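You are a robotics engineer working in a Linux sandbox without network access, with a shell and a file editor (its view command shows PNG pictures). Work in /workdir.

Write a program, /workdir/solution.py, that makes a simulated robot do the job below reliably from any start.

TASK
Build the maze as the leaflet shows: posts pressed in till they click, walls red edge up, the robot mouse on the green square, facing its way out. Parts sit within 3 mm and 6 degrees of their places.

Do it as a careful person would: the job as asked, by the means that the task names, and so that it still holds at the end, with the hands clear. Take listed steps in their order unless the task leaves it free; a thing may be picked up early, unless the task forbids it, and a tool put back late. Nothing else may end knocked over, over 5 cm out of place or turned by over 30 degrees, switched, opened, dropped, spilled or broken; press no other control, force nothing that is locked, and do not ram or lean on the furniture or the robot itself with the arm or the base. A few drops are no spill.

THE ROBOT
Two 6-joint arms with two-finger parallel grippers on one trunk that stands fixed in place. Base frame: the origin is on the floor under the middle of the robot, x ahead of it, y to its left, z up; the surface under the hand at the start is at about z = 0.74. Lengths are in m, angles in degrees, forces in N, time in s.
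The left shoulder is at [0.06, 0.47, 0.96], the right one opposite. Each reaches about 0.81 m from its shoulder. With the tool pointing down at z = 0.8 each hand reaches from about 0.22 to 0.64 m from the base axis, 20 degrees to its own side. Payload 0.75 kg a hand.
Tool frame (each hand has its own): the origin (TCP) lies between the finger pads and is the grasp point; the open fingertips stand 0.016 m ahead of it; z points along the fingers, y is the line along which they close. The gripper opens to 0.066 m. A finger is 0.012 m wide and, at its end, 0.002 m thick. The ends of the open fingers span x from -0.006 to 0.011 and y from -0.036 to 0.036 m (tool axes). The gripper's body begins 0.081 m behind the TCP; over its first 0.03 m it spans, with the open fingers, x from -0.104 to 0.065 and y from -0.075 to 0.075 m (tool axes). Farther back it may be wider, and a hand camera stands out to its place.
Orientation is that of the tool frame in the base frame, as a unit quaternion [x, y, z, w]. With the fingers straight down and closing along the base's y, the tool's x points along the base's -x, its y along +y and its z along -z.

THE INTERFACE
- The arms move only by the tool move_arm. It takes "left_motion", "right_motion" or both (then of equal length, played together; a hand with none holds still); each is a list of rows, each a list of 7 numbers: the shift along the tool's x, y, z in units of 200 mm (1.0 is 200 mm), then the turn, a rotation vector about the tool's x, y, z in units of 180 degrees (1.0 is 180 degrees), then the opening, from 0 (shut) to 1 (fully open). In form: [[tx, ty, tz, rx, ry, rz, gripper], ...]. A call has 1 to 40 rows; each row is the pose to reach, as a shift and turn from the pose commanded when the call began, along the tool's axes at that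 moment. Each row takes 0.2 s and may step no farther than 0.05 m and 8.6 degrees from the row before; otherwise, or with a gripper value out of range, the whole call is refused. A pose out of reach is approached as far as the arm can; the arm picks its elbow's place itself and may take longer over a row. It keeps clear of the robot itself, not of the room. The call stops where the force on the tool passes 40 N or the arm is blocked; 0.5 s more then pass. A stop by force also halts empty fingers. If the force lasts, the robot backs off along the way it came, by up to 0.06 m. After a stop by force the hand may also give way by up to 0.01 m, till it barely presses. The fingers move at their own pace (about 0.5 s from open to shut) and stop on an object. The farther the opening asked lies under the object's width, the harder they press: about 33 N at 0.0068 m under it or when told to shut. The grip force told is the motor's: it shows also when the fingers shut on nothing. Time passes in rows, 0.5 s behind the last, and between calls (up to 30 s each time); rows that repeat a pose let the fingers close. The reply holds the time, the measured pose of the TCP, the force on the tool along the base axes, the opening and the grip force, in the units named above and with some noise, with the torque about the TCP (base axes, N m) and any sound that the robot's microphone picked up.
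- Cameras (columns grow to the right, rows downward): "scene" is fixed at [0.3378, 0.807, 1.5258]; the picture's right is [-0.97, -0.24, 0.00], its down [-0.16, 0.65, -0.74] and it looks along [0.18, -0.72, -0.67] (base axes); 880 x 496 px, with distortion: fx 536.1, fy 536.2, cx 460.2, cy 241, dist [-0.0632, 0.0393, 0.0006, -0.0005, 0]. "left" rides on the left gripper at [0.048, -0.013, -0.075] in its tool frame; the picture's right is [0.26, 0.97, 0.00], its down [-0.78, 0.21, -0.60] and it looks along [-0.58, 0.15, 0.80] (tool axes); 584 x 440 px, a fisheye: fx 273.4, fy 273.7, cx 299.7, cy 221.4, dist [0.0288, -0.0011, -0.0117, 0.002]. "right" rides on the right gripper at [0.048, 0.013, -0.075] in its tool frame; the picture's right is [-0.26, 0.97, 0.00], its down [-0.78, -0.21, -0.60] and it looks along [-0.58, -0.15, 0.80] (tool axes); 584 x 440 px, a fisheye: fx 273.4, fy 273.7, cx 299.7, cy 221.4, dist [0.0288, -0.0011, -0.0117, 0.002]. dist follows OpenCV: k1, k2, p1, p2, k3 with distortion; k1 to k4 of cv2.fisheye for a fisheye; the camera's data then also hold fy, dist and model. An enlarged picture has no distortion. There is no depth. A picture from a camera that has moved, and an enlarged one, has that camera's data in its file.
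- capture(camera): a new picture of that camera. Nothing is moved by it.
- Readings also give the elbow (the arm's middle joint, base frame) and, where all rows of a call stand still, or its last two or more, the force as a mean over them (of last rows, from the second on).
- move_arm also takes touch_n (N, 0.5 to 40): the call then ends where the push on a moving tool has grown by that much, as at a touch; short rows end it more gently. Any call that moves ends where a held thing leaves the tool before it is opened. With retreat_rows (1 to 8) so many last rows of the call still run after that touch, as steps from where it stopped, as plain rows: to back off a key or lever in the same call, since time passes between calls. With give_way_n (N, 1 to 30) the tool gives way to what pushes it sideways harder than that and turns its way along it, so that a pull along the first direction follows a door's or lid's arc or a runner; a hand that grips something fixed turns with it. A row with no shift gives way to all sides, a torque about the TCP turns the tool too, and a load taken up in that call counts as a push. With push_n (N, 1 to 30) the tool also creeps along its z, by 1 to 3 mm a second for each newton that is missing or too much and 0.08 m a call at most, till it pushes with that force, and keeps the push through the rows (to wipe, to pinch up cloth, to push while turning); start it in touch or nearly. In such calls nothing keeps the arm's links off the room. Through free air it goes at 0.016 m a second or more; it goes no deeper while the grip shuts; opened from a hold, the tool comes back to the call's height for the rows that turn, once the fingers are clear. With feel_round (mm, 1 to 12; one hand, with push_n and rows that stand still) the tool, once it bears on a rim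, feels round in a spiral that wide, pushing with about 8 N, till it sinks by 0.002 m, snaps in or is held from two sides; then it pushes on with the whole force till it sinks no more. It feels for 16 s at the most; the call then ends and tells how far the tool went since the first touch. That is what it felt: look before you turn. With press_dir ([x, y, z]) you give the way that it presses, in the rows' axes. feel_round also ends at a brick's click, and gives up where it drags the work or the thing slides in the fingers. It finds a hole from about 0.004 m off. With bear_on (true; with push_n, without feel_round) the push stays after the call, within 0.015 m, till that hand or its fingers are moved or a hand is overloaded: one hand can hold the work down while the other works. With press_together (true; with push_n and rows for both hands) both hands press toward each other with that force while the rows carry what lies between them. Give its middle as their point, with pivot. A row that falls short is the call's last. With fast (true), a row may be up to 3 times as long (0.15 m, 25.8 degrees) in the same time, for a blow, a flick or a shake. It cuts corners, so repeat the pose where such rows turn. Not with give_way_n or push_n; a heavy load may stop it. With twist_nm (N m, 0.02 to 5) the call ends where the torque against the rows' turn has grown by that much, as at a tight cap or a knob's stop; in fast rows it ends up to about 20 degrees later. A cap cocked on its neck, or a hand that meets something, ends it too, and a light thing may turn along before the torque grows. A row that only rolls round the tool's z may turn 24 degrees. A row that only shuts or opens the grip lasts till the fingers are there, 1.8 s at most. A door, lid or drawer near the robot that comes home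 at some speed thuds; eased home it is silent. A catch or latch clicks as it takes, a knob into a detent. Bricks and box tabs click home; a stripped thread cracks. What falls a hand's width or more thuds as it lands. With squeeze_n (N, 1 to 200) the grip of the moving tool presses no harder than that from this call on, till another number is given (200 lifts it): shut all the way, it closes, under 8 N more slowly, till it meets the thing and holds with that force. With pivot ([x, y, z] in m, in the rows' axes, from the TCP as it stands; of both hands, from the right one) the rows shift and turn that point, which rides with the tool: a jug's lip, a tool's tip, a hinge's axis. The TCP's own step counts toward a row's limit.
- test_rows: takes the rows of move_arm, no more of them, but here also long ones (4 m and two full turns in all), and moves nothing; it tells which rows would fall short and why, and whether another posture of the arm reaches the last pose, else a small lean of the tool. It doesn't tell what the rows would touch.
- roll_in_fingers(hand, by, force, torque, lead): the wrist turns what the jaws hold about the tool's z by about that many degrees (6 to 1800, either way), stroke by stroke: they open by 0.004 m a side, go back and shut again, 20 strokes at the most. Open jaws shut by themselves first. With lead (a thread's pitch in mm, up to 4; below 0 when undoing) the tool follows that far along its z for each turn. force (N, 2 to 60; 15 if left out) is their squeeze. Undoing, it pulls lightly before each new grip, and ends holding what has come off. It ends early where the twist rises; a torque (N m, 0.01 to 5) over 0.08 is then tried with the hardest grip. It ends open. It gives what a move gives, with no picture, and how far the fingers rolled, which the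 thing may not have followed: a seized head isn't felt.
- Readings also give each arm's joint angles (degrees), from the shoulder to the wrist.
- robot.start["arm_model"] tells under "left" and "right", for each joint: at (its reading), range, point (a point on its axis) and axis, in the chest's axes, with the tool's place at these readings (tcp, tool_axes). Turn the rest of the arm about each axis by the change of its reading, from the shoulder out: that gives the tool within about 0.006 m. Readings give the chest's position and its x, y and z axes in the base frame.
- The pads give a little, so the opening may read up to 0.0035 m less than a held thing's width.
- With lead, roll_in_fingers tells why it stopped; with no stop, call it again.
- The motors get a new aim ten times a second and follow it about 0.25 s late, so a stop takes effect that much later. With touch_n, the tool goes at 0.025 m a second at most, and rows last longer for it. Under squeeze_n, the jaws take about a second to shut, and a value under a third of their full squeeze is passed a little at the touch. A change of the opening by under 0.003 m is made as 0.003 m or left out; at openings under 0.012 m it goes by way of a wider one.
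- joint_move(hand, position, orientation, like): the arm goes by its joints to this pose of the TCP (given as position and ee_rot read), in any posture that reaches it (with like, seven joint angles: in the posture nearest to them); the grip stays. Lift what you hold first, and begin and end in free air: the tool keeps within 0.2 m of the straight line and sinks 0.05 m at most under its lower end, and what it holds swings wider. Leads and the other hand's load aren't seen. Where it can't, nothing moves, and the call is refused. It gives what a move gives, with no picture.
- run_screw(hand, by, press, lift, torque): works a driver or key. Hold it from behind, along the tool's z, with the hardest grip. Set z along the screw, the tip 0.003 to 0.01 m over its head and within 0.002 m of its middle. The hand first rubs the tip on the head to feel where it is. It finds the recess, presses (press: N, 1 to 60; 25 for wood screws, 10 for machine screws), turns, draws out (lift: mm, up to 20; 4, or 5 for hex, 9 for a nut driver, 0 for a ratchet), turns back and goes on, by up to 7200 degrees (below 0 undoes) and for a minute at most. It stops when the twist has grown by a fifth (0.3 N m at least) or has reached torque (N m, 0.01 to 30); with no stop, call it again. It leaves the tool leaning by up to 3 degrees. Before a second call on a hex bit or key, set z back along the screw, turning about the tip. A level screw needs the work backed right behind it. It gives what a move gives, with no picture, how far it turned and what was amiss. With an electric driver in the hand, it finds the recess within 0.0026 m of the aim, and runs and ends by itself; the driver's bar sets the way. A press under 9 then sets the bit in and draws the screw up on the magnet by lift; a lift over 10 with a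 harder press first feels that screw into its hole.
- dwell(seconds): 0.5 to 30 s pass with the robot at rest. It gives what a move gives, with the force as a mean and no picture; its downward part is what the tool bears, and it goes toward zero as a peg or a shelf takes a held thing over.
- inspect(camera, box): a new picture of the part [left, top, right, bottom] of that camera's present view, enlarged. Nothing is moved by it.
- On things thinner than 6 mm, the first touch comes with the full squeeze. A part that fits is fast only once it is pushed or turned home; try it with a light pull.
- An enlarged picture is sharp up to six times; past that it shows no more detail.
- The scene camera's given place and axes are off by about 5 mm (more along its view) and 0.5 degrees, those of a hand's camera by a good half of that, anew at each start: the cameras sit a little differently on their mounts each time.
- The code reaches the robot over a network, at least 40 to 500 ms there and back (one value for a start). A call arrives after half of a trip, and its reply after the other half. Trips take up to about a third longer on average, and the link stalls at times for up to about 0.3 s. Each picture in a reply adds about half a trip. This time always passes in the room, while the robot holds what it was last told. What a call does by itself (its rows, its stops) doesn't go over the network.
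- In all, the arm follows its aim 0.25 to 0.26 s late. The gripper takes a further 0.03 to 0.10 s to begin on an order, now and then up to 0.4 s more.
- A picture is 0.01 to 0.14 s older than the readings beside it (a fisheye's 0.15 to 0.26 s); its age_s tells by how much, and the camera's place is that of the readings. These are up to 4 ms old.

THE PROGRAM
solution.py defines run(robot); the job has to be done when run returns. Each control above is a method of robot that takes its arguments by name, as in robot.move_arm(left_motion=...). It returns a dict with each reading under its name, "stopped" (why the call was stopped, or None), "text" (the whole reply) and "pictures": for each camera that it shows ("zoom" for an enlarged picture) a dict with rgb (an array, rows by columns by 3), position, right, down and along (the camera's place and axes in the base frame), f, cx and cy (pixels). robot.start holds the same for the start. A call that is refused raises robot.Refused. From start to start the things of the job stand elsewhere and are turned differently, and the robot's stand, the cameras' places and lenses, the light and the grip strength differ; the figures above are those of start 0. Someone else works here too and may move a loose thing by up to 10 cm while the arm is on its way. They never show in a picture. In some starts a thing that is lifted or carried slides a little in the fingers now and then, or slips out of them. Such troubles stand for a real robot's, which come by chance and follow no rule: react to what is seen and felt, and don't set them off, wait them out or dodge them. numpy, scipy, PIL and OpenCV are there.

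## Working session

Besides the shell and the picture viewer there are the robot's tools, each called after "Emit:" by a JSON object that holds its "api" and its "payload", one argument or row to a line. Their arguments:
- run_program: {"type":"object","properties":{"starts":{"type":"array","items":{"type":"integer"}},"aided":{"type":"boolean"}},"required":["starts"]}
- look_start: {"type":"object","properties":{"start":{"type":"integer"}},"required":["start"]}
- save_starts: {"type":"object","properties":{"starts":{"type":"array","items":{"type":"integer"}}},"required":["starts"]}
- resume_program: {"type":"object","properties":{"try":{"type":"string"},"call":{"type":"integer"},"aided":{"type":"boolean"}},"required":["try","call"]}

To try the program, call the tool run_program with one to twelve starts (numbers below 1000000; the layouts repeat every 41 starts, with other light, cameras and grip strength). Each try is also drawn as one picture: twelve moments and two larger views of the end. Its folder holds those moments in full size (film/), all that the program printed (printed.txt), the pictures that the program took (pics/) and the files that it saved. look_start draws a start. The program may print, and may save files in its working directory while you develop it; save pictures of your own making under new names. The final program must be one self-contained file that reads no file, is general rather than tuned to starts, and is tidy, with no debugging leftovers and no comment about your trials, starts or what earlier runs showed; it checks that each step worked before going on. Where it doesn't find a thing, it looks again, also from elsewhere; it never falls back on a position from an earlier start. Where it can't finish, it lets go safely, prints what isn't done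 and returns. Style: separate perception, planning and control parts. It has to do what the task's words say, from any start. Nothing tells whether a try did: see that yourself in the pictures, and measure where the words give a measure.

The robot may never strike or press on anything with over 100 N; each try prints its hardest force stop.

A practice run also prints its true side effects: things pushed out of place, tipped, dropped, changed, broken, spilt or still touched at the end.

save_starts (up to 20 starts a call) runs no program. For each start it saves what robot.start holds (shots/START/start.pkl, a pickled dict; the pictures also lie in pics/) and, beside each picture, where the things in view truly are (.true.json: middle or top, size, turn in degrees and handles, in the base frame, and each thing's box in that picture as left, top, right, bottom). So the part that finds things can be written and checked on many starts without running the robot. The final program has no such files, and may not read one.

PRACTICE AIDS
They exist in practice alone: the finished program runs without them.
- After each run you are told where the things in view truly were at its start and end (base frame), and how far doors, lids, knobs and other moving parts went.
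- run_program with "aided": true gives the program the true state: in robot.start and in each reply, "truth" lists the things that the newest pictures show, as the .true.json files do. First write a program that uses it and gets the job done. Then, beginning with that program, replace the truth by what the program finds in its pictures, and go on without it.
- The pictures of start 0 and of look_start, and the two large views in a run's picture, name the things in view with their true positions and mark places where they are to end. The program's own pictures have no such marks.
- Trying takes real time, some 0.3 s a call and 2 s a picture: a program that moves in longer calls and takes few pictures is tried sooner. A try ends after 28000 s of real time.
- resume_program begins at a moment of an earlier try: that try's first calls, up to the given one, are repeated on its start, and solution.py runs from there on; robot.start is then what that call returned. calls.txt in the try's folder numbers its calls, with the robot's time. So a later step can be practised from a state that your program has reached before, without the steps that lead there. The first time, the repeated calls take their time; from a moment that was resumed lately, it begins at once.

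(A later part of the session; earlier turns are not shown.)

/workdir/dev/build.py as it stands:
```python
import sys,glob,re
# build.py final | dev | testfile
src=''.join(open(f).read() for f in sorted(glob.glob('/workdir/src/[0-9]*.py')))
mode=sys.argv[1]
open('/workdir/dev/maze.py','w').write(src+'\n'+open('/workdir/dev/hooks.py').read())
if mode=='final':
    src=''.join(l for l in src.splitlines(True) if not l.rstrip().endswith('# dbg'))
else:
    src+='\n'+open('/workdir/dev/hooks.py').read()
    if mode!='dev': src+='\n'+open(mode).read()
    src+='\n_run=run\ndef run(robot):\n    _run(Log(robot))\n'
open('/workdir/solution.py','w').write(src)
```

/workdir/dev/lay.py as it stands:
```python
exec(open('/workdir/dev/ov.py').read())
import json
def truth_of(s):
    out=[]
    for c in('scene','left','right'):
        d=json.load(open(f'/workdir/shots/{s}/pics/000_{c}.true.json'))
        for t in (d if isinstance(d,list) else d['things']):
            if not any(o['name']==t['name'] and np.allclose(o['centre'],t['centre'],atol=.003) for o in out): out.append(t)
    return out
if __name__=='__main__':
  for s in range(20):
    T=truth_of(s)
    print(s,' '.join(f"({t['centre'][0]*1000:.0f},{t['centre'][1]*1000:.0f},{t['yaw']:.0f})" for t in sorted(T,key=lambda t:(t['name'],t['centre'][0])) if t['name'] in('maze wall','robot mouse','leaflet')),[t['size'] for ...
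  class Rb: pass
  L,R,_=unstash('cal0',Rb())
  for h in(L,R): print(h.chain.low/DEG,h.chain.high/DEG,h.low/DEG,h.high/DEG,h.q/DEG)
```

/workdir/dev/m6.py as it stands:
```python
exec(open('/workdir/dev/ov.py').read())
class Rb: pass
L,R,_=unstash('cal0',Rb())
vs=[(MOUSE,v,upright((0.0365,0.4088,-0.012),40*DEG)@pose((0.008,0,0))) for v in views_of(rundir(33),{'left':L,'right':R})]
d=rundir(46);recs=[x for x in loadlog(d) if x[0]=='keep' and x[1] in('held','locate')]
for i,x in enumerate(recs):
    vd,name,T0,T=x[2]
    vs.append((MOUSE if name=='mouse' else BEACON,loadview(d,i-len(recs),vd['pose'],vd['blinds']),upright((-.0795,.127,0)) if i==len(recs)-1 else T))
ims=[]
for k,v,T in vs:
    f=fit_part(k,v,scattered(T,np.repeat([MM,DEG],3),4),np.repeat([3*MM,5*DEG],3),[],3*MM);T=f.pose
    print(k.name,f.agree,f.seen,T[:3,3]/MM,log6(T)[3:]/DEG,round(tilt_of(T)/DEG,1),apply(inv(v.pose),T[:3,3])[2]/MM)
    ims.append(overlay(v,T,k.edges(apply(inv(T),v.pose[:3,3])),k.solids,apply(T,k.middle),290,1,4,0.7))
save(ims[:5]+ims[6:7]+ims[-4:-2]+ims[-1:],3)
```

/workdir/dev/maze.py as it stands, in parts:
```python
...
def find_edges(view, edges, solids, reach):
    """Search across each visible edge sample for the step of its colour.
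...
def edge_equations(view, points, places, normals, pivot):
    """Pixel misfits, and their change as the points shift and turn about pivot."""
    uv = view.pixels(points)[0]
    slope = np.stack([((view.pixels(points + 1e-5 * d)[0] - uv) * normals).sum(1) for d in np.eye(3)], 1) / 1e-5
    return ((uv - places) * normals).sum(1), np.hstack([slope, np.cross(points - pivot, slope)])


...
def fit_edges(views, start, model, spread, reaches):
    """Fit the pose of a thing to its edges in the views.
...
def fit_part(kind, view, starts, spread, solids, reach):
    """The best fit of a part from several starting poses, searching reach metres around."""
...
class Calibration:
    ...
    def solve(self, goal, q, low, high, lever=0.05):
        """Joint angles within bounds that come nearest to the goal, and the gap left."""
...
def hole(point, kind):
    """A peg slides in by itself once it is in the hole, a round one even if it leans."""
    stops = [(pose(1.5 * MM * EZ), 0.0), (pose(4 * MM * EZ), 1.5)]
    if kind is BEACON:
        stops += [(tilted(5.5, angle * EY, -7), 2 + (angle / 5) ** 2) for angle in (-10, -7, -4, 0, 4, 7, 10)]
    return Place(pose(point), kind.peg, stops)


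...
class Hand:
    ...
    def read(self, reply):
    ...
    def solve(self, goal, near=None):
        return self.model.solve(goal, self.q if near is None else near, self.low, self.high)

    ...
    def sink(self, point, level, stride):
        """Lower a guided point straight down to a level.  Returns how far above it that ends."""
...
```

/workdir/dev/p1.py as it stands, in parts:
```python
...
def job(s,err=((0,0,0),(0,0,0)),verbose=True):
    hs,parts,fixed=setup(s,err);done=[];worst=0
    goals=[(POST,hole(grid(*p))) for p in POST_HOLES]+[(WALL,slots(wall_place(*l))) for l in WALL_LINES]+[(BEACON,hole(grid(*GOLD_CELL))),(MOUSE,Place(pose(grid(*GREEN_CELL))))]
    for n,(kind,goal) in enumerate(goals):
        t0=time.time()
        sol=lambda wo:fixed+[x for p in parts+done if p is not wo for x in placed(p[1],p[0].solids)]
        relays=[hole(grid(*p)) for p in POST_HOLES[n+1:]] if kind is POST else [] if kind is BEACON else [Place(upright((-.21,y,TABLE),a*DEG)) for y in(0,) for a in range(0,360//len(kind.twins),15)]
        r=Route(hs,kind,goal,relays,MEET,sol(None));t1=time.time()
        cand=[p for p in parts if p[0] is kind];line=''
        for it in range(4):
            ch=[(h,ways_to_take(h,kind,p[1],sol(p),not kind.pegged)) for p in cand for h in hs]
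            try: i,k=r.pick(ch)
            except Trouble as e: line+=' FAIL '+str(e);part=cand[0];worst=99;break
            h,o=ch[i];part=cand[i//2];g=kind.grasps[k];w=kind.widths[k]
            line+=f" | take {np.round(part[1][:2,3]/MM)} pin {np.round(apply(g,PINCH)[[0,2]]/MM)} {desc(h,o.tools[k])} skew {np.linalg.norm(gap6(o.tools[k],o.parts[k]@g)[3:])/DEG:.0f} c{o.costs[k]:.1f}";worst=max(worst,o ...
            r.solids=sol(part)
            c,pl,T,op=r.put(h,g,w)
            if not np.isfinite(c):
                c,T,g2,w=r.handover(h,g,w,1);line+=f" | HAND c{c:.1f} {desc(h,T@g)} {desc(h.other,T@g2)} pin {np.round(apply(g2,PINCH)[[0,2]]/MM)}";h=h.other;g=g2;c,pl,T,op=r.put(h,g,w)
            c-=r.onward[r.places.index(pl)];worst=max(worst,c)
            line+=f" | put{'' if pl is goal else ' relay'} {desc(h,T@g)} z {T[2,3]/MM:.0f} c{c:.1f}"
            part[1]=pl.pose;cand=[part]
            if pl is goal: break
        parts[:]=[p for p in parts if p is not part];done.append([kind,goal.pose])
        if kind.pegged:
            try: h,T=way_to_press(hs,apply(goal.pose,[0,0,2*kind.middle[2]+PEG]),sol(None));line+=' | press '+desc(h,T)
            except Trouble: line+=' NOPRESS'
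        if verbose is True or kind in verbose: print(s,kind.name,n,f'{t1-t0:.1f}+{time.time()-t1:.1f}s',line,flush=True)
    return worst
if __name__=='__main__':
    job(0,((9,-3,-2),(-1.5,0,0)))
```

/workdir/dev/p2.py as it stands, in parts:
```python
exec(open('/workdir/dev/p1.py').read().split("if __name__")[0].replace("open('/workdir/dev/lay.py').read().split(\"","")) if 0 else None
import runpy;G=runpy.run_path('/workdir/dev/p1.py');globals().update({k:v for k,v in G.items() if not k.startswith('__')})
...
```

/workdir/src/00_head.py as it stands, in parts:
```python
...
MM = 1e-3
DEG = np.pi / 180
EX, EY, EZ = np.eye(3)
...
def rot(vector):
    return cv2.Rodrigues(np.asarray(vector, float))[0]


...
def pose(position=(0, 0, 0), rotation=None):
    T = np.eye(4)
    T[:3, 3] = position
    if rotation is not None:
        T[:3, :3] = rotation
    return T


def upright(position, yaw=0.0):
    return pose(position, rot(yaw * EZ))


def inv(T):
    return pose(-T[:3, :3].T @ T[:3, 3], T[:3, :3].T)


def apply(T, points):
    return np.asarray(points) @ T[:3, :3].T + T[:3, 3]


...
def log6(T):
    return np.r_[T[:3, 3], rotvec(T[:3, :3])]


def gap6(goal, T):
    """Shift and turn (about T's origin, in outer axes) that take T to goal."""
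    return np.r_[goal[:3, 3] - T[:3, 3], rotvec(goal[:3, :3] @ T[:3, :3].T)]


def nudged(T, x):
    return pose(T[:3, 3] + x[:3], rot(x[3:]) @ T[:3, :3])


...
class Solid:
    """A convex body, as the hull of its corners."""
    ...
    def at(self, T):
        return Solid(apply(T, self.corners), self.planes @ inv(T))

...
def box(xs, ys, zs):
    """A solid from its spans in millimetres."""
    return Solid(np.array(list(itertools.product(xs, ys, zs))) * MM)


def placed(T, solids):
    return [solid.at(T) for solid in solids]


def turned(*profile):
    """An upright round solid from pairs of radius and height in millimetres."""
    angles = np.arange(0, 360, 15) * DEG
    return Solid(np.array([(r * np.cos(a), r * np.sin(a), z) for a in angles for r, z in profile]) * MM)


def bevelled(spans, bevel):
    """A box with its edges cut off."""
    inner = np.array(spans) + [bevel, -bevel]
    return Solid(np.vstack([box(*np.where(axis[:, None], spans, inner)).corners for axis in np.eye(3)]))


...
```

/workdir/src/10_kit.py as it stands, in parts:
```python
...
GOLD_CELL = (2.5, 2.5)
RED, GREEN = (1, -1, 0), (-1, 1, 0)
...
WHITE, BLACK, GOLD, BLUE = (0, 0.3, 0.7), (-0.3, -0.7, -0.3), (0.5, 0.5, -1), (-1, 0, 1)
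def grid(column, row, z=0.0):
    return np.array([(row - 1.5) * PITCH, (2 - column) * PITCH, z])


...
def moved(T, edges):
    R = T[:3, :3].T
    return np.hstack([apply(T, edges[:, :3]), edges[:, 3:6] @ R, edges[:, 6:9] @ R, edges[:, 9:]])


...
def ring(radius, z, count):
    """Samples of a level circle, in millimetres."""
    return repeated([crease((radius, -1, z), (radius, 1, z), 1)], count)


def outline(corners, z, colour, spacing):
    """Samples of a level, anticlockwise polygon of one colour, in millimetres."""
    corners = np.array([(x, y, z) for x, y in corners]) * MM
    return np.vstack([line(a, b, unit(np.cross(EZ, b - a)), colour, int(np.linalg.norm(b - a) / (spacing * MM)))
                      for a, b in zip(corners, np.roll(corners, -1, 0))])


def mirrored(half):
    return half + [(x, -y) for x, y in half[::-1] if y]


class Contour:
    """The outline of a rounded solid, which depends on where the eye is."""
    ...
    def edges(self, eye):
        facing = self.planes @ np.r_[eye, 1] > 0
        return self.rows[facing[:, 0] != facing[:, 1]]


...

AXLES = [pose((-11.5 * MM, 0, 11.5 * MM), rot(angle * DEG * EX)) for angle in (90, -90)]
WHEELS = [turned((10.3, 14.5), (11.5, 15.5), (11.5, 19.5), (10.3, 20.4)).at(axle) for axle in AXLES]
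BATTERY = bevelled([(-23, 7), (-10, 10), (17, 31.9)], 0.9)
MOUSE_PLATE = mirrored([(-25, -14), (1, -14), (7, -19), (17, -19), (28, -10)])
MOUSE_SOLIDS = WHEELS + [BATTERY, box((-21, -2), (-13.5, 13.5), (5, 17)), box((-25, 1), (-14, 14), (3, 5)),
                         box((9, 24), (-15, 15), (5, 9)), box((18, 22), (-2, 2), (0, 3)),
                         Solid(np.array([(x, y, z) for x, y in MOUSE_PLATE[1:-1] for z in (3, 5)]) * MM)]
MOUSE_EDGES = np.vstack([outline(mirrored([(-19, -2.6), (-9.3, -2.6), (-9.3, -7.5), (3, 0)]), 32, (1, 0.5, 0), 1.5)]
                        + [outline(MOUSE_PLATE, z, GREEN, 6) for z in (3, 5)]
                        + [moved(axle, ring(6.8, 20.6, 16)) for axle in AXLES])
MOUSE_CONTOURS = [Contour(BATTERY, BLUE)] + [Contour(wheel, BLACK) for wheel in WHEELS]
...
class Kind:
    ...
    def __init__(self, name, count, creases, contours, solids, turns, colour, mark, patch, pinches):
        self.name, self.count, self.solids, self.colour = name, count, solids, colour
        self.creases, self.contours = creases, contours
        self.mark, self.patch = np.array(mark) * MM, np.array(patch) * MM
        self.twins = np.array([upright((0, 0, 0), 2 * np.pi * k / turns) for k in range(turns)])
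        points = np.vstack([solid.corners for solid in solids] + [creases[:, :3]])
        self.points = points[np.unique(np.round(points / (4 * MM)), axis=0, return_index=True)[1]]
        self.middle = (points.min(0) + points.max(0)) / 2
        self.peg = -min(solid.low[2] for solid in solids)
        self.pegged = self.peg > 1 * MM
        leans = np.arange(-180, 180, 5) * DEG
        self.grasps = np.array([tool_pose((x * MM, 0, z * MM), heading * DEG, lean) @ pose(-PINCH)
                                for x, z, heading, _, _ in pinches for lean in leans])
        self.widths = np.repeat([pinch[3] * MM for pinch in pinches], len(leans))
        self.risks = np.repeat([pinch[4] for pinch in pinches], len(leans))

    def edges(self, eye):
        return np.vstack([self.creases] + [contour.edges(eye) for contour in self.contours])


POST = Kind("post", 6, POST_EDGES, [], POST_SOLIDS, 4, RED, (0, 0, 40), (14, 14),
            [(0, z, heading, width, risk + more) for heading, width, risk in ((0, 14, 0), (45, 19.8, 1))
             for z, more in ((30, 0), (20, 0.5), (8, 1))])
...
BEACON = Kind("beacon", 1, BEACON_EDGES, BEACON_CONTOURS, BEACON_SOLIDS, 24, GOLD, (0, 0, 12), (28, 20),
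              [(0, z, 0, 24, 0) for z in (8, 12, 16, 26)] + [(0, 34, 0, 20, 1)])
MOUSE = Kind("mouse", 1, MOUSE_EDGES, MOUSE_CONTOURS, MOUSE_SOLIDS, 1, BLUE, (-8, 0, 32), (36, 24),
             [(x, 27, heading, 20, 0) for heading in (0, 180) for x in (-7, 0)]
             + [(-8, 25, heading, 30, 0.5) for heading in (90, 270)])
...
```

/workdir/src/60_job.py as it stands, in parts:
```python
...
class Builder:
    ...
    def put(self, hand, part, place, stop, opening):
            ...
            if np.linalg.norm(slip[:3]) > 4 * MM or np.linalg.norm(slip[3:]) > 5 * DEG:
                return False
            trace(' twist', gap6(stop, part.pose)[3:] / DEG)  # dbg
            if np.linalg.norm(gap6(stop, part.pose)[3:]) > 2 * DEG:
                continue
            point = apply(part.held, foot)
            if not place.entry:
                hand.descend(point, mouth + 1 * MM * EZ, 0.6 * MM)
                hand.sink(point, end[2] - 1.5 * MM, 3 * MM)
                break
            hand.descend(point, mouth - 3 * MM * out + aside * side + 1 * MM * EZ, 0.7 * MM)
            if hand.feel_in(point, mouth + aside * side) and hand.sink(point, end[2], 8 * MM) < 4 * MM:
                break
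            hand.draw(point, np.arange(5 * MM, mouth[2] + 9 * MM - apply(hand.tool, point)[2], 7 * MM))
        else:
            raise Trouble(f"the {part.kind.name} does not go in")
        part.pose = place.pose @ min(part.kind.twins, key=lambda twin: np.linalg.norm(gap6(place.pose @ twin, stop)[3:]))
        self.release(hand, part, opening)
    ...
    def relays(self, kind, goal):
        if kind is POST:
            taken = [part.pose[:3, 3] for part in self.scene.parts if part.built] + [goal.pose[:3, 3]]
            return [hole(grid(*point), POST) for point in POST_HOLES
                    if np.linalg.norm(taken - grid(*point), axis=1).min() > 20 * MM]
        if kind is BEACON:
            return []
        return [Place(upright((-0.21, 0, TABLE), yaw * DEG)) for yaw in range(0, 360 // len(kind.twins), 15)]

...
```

View /workdir/pics/sheet.png

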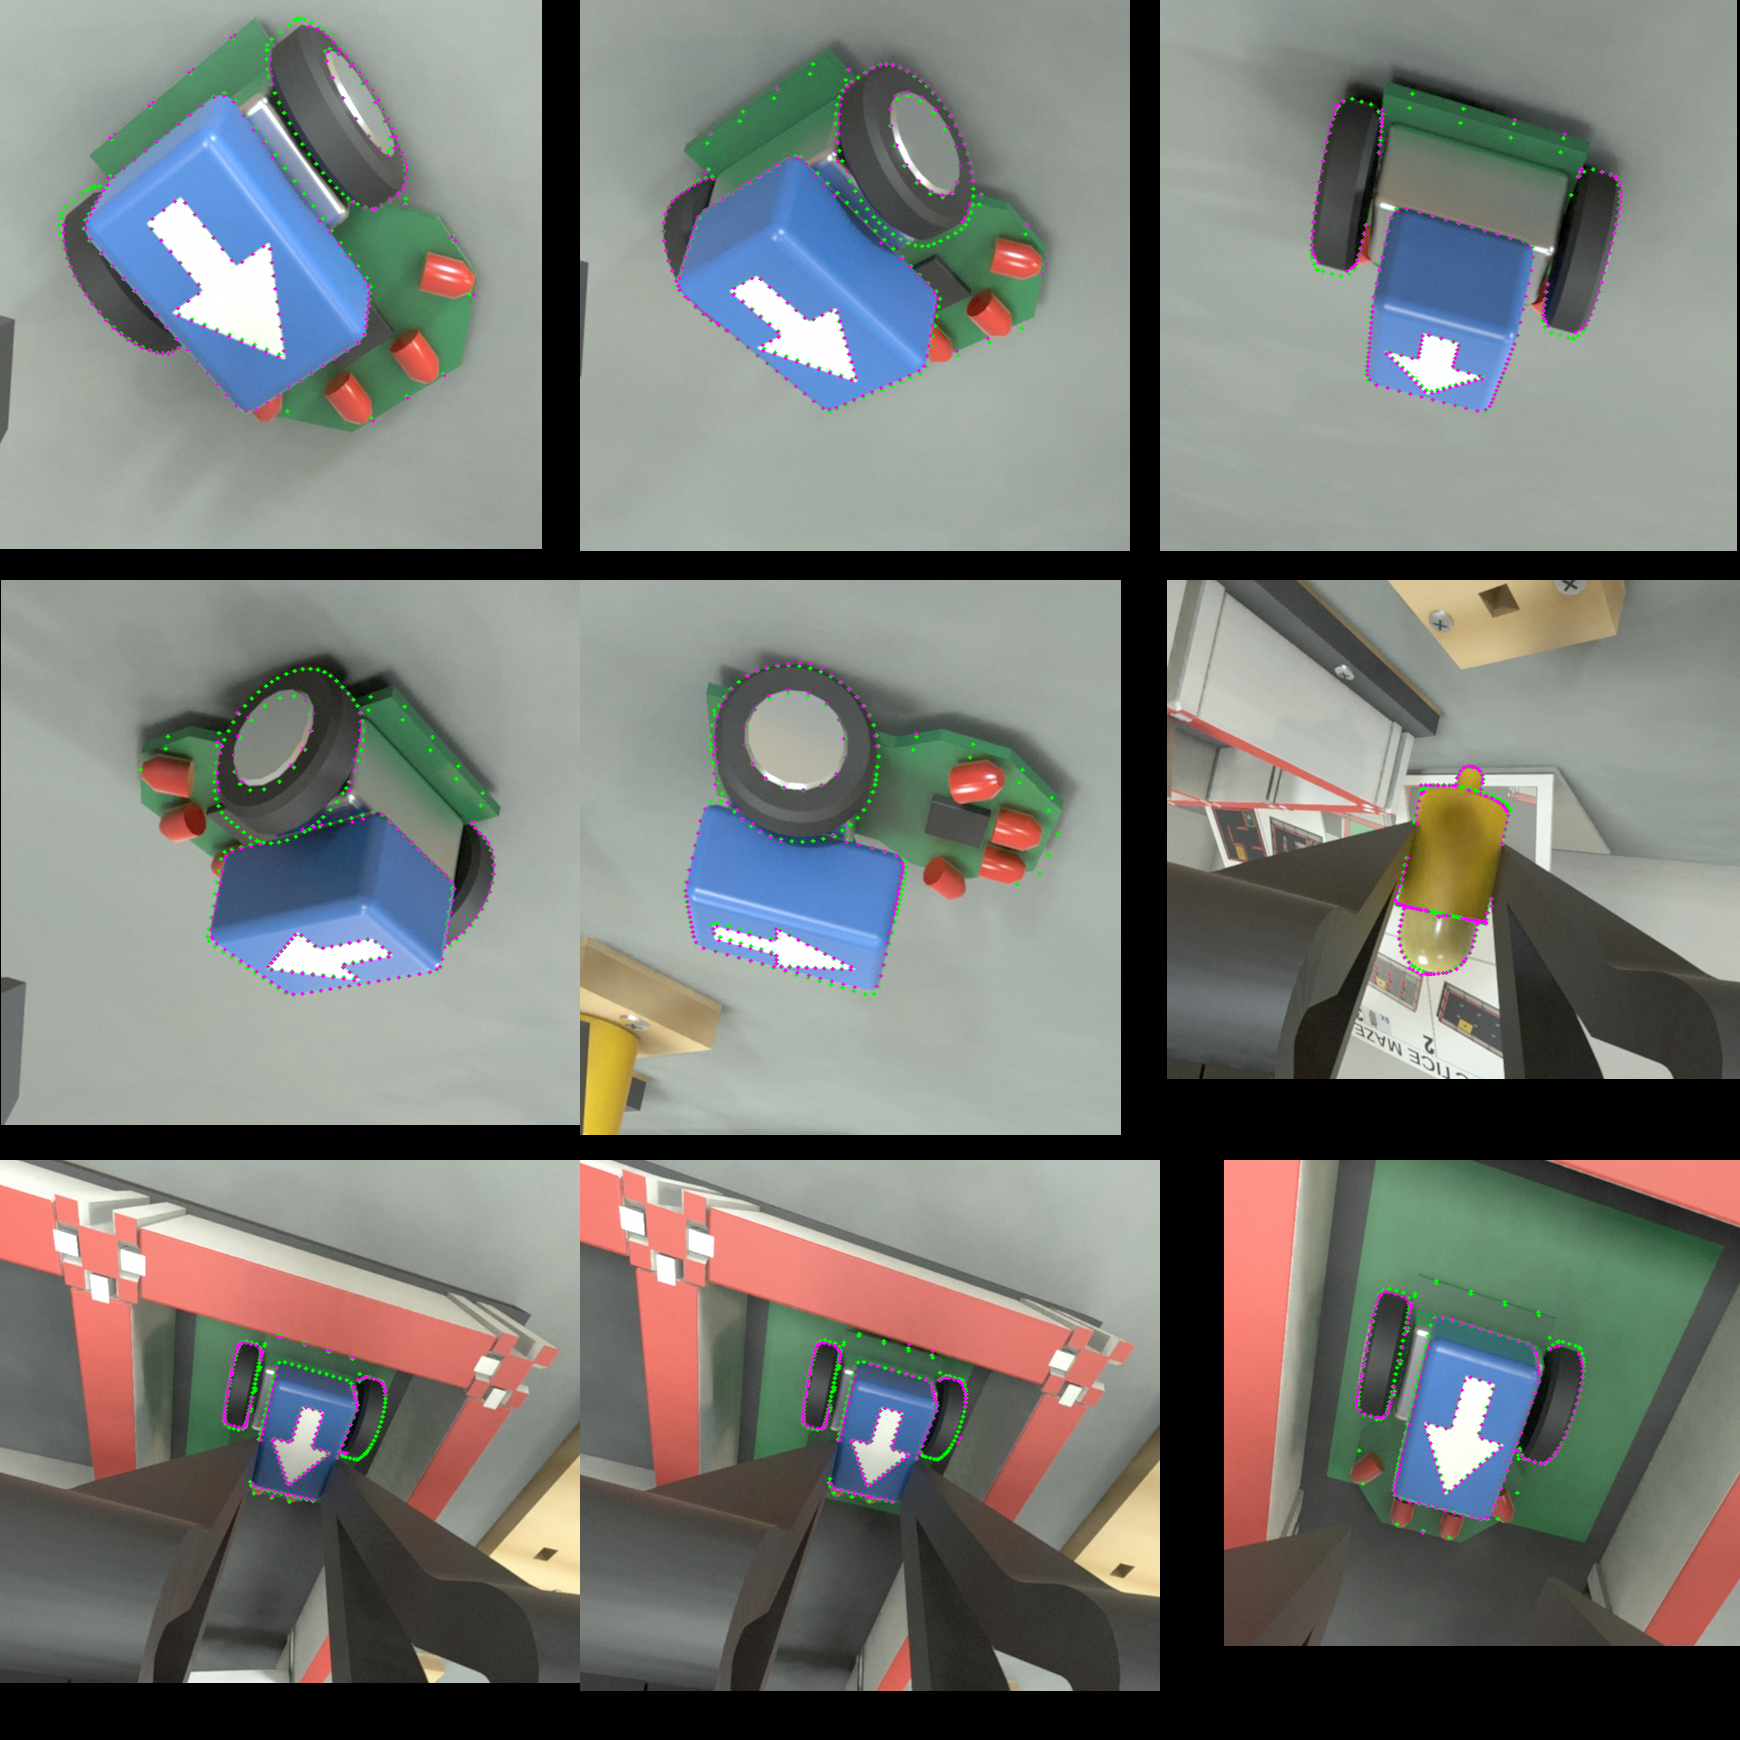

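```bash
cd /workdir/dev; cat > m7.py <<'E'
exec(open('/workdir/dev/m6.py').read().split('ims=[]')[0])
vs=[(v,T) for k,v,T in vs if k is MOUSE]
Ts=[upright((.0428,.4145,-.012),40*DEG)]*6+[fit_part(MOUSE,v,[T],np.repeat([3*MM,5*DEG],3),[],3*MM).pose for v,T in vs[6:10]]+[upright((-.0792,.1275,0))]
SP=[np.array([1*MM,1*MM,.5*MM,.3*DEG,.3*DEG,1*DEG])]*6+[np.repeat([2*MM,3*DEG],3)]*4+[np.array([1*MM,1*MM,.5*MM,.3*DEG,.3*DEG,1*DEG])]
P=dict(wx=-11.5,wz=11.3,wr=11.2,ws=10.2,y0=14.5,y1=15.5,y2=19.5,y3=20.3,hub=6.8,hy=20.5,bx0=-23,bx1=7,by=10,bz0=17,bz1=31.5,bev=.9,az=31.8,a0=-19,a1=-9.3,a2=3,aw=2.6,ah=7.5,pz0=2,pz1=4,p0=-25,py=14)
def model(P):
    globals().update(P)
    AX=[pose((wx*MM,0,wz*MM),rot(a*DEG*EX)) for a in(90,-90)]
    W=[turned((ws,y0),(wr,y1),(wr,y2),(ws,y3)).at(a) for a in AX];B=bevelled([(bx0,bx1),(-by,by),(bz0,bz1)],bev)
    PL=mirrored([(p0,-py),(1,-py),(7,-19),(17,-19),(28,-10)])
    S=W+[B,box((-21,-2),(-13.5,13.5),(5,17)),box((p0,1),(-py,py),(pz0,pz1)),Solid(np.array([(x,y,z) for x,y in PL[1:-1] for z in(pz0,pz1)])*MM)]
    E=np.vstack([outline(mirrored([(a0,-aw),(a1,-aw),(a1,-ah),(a2,0)]),az,(1,.5,0),1.5)]+[outline(PL,z,GREEN,6) for z in(pz0,pz1)]+[moved(a,ring(hub,hy,16)) for a in AX])
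    C=[Contour(B,BLUE)]+[Contour(w,BLACK) for w in W]
    return lambda T,e:(np.vstack([E]+[c.edges(apply(inv(T),e)) for c in C]),placed(T,S))
cur=list(Ts)
def cost(P,upd=False):
    m=model(P);c=0
    for n,(v,_) in enumerate(vs):
        T=cur[n]
        for it in range(4 if upd else 1):
            e,s=m(T,v.pose[:3,3]);idx,pl,nr,cnt=find_edges(v,moved(T,e),s,6)
            for k in range(3):
                r,J=edge_equations(v,apply(T,e[idx,:3]),pl,nr,T[:3,3]);w=0.15/(1+(r/1.5)**2)**2;pr=np.diag(1/SP[n]**2)
                T=nudged(T,-np.linalg.solve(J.T@(J*w[:,None])+pr,J.T@(w*r)+pr@gap6(T,Ts[n])))
        r,J=edge_equations(v,apply(T,e[idx,:3]),pl,nr,T[:3,3])
        c+=0.15*(2.25*(r/1.5)**2/(1+(r/1.5)**2)).mean()*170+((gap6(T,Ts[n])/SP[n])**2).sum()
        if upd: cur[n]=T
    return c
for step in(.5,.3,.2,.15):
    c=cost(P,True)
    for k in P:
        for s in(step,-step):
            ok=False
            for _ in range(4):
                Q=dict(P);Q[k]+=s
                if Q['az']<Q['bz1'] or Q['hy']<Q['y3']: break
                d=cost(Q)
                if d<c-0.1: P,c,ok=Q,d,True
                else: break
            if ok: break
    print(round(c,1),{k:round(v,2) for k,v in P.items()},flush=True)
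m=model(P)
for (v,_),T in zip(vs,cur):
    f=fit_edges([v],T,m,np.repeat([3*MM,5*DEG],3),(6,4,3));T=f.pose;print(f.agree,f.seen,T[:3,3]/MM,log6(T)[3:]/DEG)
E
time python3 m7.py
```

```text
202.3 {'wx': -11.0, 'wz': 10.8, 'wr': 11.2, 'ws': 10.2, 'y0': 14.5, 'y1': 15.5, 'y2': 19.5, 'y3': 20.3, 'hub': 6.8, 'hy': 20.5, 'bx0': -23, 'bx1': 6.5, 'by': 10, 'bz0': 17, 'bz1': 31.5, 'bev': 0.9, 'az': 31.8, 'a0': -19, 'a1': -9.3, 'a2': 3, 'aw': 2.6, 'ah': 7.5, 'pz0': 2.5, 'pz1': 5.5, 'p0': -25, 'py': 14}
166.3 {'wx': -11.0, 'wz': 10.5, 'wr': 11.2, 'ws': 10.2, 'y0': 14.5, 'y1': 15.8, 'y2': 19.2, 'y3': 20.3, 'hub': 7.1, 'hy': 20.5, 'bx0': -23, 'bx1': 6.8, 'by': 9.7, 'bz0': 17, 'bz1': 31.5, 'bev': 0.9, 'az': 31.8, 'a0': -19, 'a1': -9.3, 'a2': 3.3, 'aw': 2.6, 'ah': 7.5, 'pz0': 2.2, 'pz1': 5.8, 'p0': -25, 'py': 14.6}
148.5 {'wx': -11.0, 'wz': 10.5, 'wr': 11.2, 'ws': 10.2, 'y0': 14.5, 'y1': 15.8, 'y2': 19.2, 'y3': 20.3, 'hub': 7.1, 'hy': 20.5, 'bx0': -23, 'bx1': 6.8, 'by': 9.9, 'bz0': 17, 'bz1': 31.3, 'bev': 0.9, 'az': 31.8, 'a0': -19, 'a1': -9.5, 'a2': 3.1, 'aw': 2.6, 'ah': 7.5, 'pz0': 2.4, 'pz1': 5.0, 'p0': -25, 'py': 14.6}
145.9 {'wx': -11.0, 'wz': 10.5, 'wr': 11.2, 'ws': 10.2, 'y0': 14.5, 'y1': 15.65, 'y2': 19.2, 'y3': 20.45, 'hub': 7.1, 'hy': 20.5, 'bx0': -23, 'bx1': 6.8, 'by': 9.9, 'bz0': 16.85, 'bz1': 31.3, 'bev': 0.9, 'az': 31.8, 'a0': -19.15, 'a1': -9.5, 'a2': 3.1, 'aw': 2.6, 'ah': 7.5, 'pz0': 2.1, 'pz1': 5.0, 'p0': -25, 'py': 14.6}
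184 230 [ 42.33 414.59 -12.71] [ 0.54  0.08 40.41]
184 223 [ 43.03 413.94 -11.55] [ 0.29 -0.08 40.39]
178 195 [ 43.91 412.97 -11.13] [ 0.13 -0.26 40.22]
27 215 [ 43.58 414.31 -12.1 ] [-0.05 -0.35 39.33]
139 183 [ 42.56 414.34 -12.56] [ 0.38 -0.45 40.73]
187 203 [ 42.19 414.31 -12.71] [ 0.1   0.31 40.45]
165 181 [ 40.   414.82  27.47] [ 0.73  1.68 40.23]
124 182 [-98.25 138.35  14.61] [ 0.25 -0.55 -0.52]
130 182 [-98.65 140.52  12.46] [-0.41  3.19  0.75]
76 190 [-97.59 141.9   15.51] [3.77 0.03 2.87]
159 206 [-78.5  127.39  -1.32] [-0.04  0.4  -0.24]
real	0m18.524s
user	0m18.469s
sys	0m0.120s
```

```bash
cd /workdir && python3 - <<'E'
p='src/10_kit.py';s=open(p).read()
s=s.replace("pose((-11.5 * MM, 0, 11.5 * MM), rot(angle","pose((-11 * MM, 0, 10.8 * MM), rot(angle")
s=s.replace("turned((10.3, 14.5), (11.5, 15.5), (11.5, 19.5), (10.3, 20.4))","turned((10.2, 14.5), (11.1, 15.6), (11.1, 19.3), (10.2, 20.4))")
s=s.replace("bevelled([(-23, 7), (-10, 10), (17, 31.9)], 0.9)","bevelled([(-23, 6.8), (-9.9, 9.9), (16.9, 31.4)], 0.9)")
s=s.replace("mirrored([(-25, -14), (1, -14),","mirrored([(-25, -14.5), (1, -14.5),").replace("box((-25, 1), (-14, 14), (3, 5))","box((-25, 1), (-14.5, 14.5), (2.3, 5))").replace("for z in (3, 5)","for z in (2.3, 5)")
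s=s.replace("(-19, -2.6), (-9.3, -2.6), (-9.3, -7.5), (3, 0)]), 32,","(-19.1, -2.6), (-9.5, -2.6), (-9.5, -7.5), (3.1, 0)]), 31.8,").replace("ring(6.8, 20.6, 16)","ring(7.1, 20.5, 16)")
s=s.replace("self.peg = -min(solid.low[2] for solid in solids)\n        self.pegged = self.peg > 1 * MM","depth = -min(solid.low[2] for solid in solids)\n        self.pegged = depth > 1 * MM\n        self.peg = depth * self.pegged")
open(p,'w').write(s)
p='src/60_job.py';s=open(p).read()
s=s.replace("                hand.sink(point, end[2] - 1.5 * MM, 3 * MM)\n","")
open(p,'w').write(s)
p='dev/p1.py';s=open(p).read()
s=s.replace("hole(grid(*p))","hole(grid(*p),POST)").replace("hole(grid(*GOLD_CELL))","hole(grid(*GOLD_CELL),BEACON)").replace("2*kind.middle[2]+PEG","2*kind.middle[2]+kind.peg").replace("if kind.pegged:\n            try","if kind is POST:\n            try")
s=s.replace("    job(0,((9,-3,-2),(-1.5,0,0)))","    for s in sys.argv[1:]: print('WORST',s,job(int(s),((5,-3,-2),(5,3,0))),flush=True)")
open(p,'w').write(s)
E
python3 dev/build.py dev; cd dev; (timeout 560 python3 p1.py 0 1 2 3 4 5 6 7 8 9 > /tmp/pa.txt 2>&1 & timeout 560 python3 p1.py 10 11 12 13 14 15 16 17 18 19 > /tmp/pb.txt 2>&1; wait); grep -hE "WORST|FAIL|Error" /tmp/pa.txt /tmp/pb.txt | cut -c1-200; grep -h "^0 " /tmp/pa.txt | cut -c1-330
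```

```text
WORST 0 9.439262202358538
WORST 1 9.43933284024624
WORST 2 9.442887132726323
WORST 3 11.042119580505439
WORST 4 9.406969424615895
WORST 5 9.431176656954097
WORST 6 9.40985457383643
WORST 7 9.431414821732929
WORST 8 9.401955033817167
WORST 9 9.410723300620791
WORST 10 9.403197817460086
WORST 11 9.417872233478912
WORST 12 9.77055890040291
WORST 13 15.846110955374028
WORST 14 13.823709859495434
WORST 15 13.399716501674952
WORST 16 9.425496614261506
WORST 17 10.851147716537664
WORST 18 9.630552192322266
WORST 19 9.398098198595886
0 post 0 0.3+0.5s  | take [ -5. 275.] pin [ 0. 30.] l lean 40 hd -90 roll 0 J2 47 J4 48 J5 59 skew 0 c0.3 | put relay l lean 40 hd -90 roll 0 J2 60 J4 42 J5 51 z 2 c1.2 | take [-45.   0.] pin [ 0. 30.] r lean 30 hd 45 roll 0 J2 54 J4 -1 J5 37 skew 0 c1.3 | put r lean 30 hd 45 roll 0 J2 57 J4 9 J5 41 z 2 c0.5 | press r lean 35 hd
0 post 1 0.2+0.4s  | take [-105.  275.] pin [ 0. 30.] l lean 40 hd 45 roll 0 J2 35 J4 -52 J5 55 skew 0 c1.6 | put l lean 40 hd -45 roll 0 J2 67 J4 6 J5 36 z 2 c3.0 | press r lean 45 hd 30 roll 0 J2 64 J4 -19 J5 30
0 post 2 0.2+0.3s  | take [-55. 275.] pin [ 0. 30.] l lean 40 hd 45 roll 0 J2 40 J4 -51 J5 56 skew 0 c1.5 | put l lean 40 hd -45 roll 0 J2 68 J4 -8 J5 37 z 2 c3.2 | press r lean 20 hd 45 roll 0 J2 47 J4 3 J5 46
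0 post 3 0.2+0.2s  | take [ -5. 325.] pin [ 0. 30.] l lean 40 hd -90 roll 0 J2 46 J4 47 J5 62 skew 0 c0.4 | put l lean 40 hd 0 roll 0 J2 59 J4 -40 J5 43 z 2 c0.9 | press l lean 35 hd -15 roll 0 J2 56 J4 -22 J5 38
0 post 4 0.1+0.2s  | take [-55. 325.] pin [ 0. 30.] l lean 30 hd 45 roll 0 J2 34 J4 -42 J5 47 skew 0 c1.4 | put l lean 30 hd -45 roll 0 J2 54 J4 -1 J5 37 z 2 c0.3 | press r lean 30 hd 45 roll 0 J2 54 J4 -1 J5 40
0 post 5 0.0+0.1s  | take [-105.  325.] pin [ 0. 30.] l lean 20 hd -90 roll 0 J2 28 J4 29 J5 45 skew 0 c0.2 | put l lean 20 hd 0 roll 0 J2 51 J4 -17 J5 54 z 2 c0.0 | press l lean 20 hd -45 roll 0 J2 47 J4 3 J5 46
0 wall 6 2.4+2.3s  | take [ -23. -320.] pin [ 0. 31.] r lean 15 hd 69 roll 0 J2 38 J4 17 J5 46 skew 0 c0.0 | put relay r lean 15 hd 75 roll 0 J2 44 J4 7 J5 45 z -12 c0.0 | take [-210.    0.] pin [-16.  31.] l lean 35 hd -105 roll 0 J2 42 J4 49 J5 41 skew 0 c0.4 | put l lean 35 hd -90 roll 0 J2 63 J4 36 J5 67 z 10 c2.2
0 wall 7 2.6+1.7s  | take [  50. -316.] pin [-16.  31.] r lean 45 hd 81 roll 0 J2 54 J4 52 J5 62 skew 0 c0.8 | put r lean 45 hd 90 roll 0 J2 62 J4 46 J5 52 z 20 c2.4
0 wall 8 2.5+1.7s  | take [ -88. -284.] pin [ 0. 31.] r lean 15 hd 98 roll 0 J2 34 J4 20 J5 49 skew 0 c0.1 | put relay r lean 15 hd 90 roll 0 J2 45 J4 12 J5 48 z -12 c0.0 | take [-210.    0.] pin [ 0. 31.] l lean 15 hd -90 roll 0 J2 45 J4 12 J5 48 skew 0 c0.0 | put l lean 15 hd 0 roll 0 J2 46 J4 -13 J5 54 z 0 c0.0
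0 wall 9 2.4+1.0s  | take [-165. -229.] pin [-31.  31.] r lean 55 hd 110 roll 0 J2 42 J4 59 J5 68 skew 0 c2.2 | put r lean 55 hd 8 roll 12 J2 68 J4 -56 J5 41 z 31 c9.4
0 wall 10 2.5+0.6s  | take [-216. -260.] pin [-31.  31.] r lean 40 hd 91 roll 0 J2 23 J4 70 J5 43 skew 0 c1.9 | put r lean 40 hd 82 roll -7 J2 63 J4 39 J5 59 z 31 c4.7
0 wall 11 2.4+0.2s  | take [ 144. -334.] pin [-16.  31.] r lean 30 hd 58 roll -10 J2 65 J4 30 J5 60 skew 10 c3.4 | put r lean 30 hd 0 roll 0 J2 51 J4 -29 J5 46 z 0 c0.3
0 beacon 12 0.5+5.9s  | take [ 85. 265.] pin [ 0. 12.] l lean 55 hd -60 roll 0 J2 55 J4 80 J5 42 skew 0 c1.0 | HAND c16.8 l lean 47 hd -107 roll -11 J2 42 J4 58 J5 54 r lean 53 hd 92 roll 11 J2 35 J4 73 J5 42 pin [ 0. 34.] | put r lean 45 hd 30 roll 0 J2 65 J4 -11 J5 29 z 6 c5.4
0 mouse 13 1.8+0.3s  | take [ 42. 412.] pin [ 0. 27.] l lean 5 hd 40 roll 0 J2 50 J4 -4 J5 61 skew 0 c0.6 | put l lean 5 hd 0 roll 0 J2 46 J4 -4 J5 59 z 0 c0.2
```

```bash
cd /workdir && python3 dev/build.py dev
```

```text
(no output)
```

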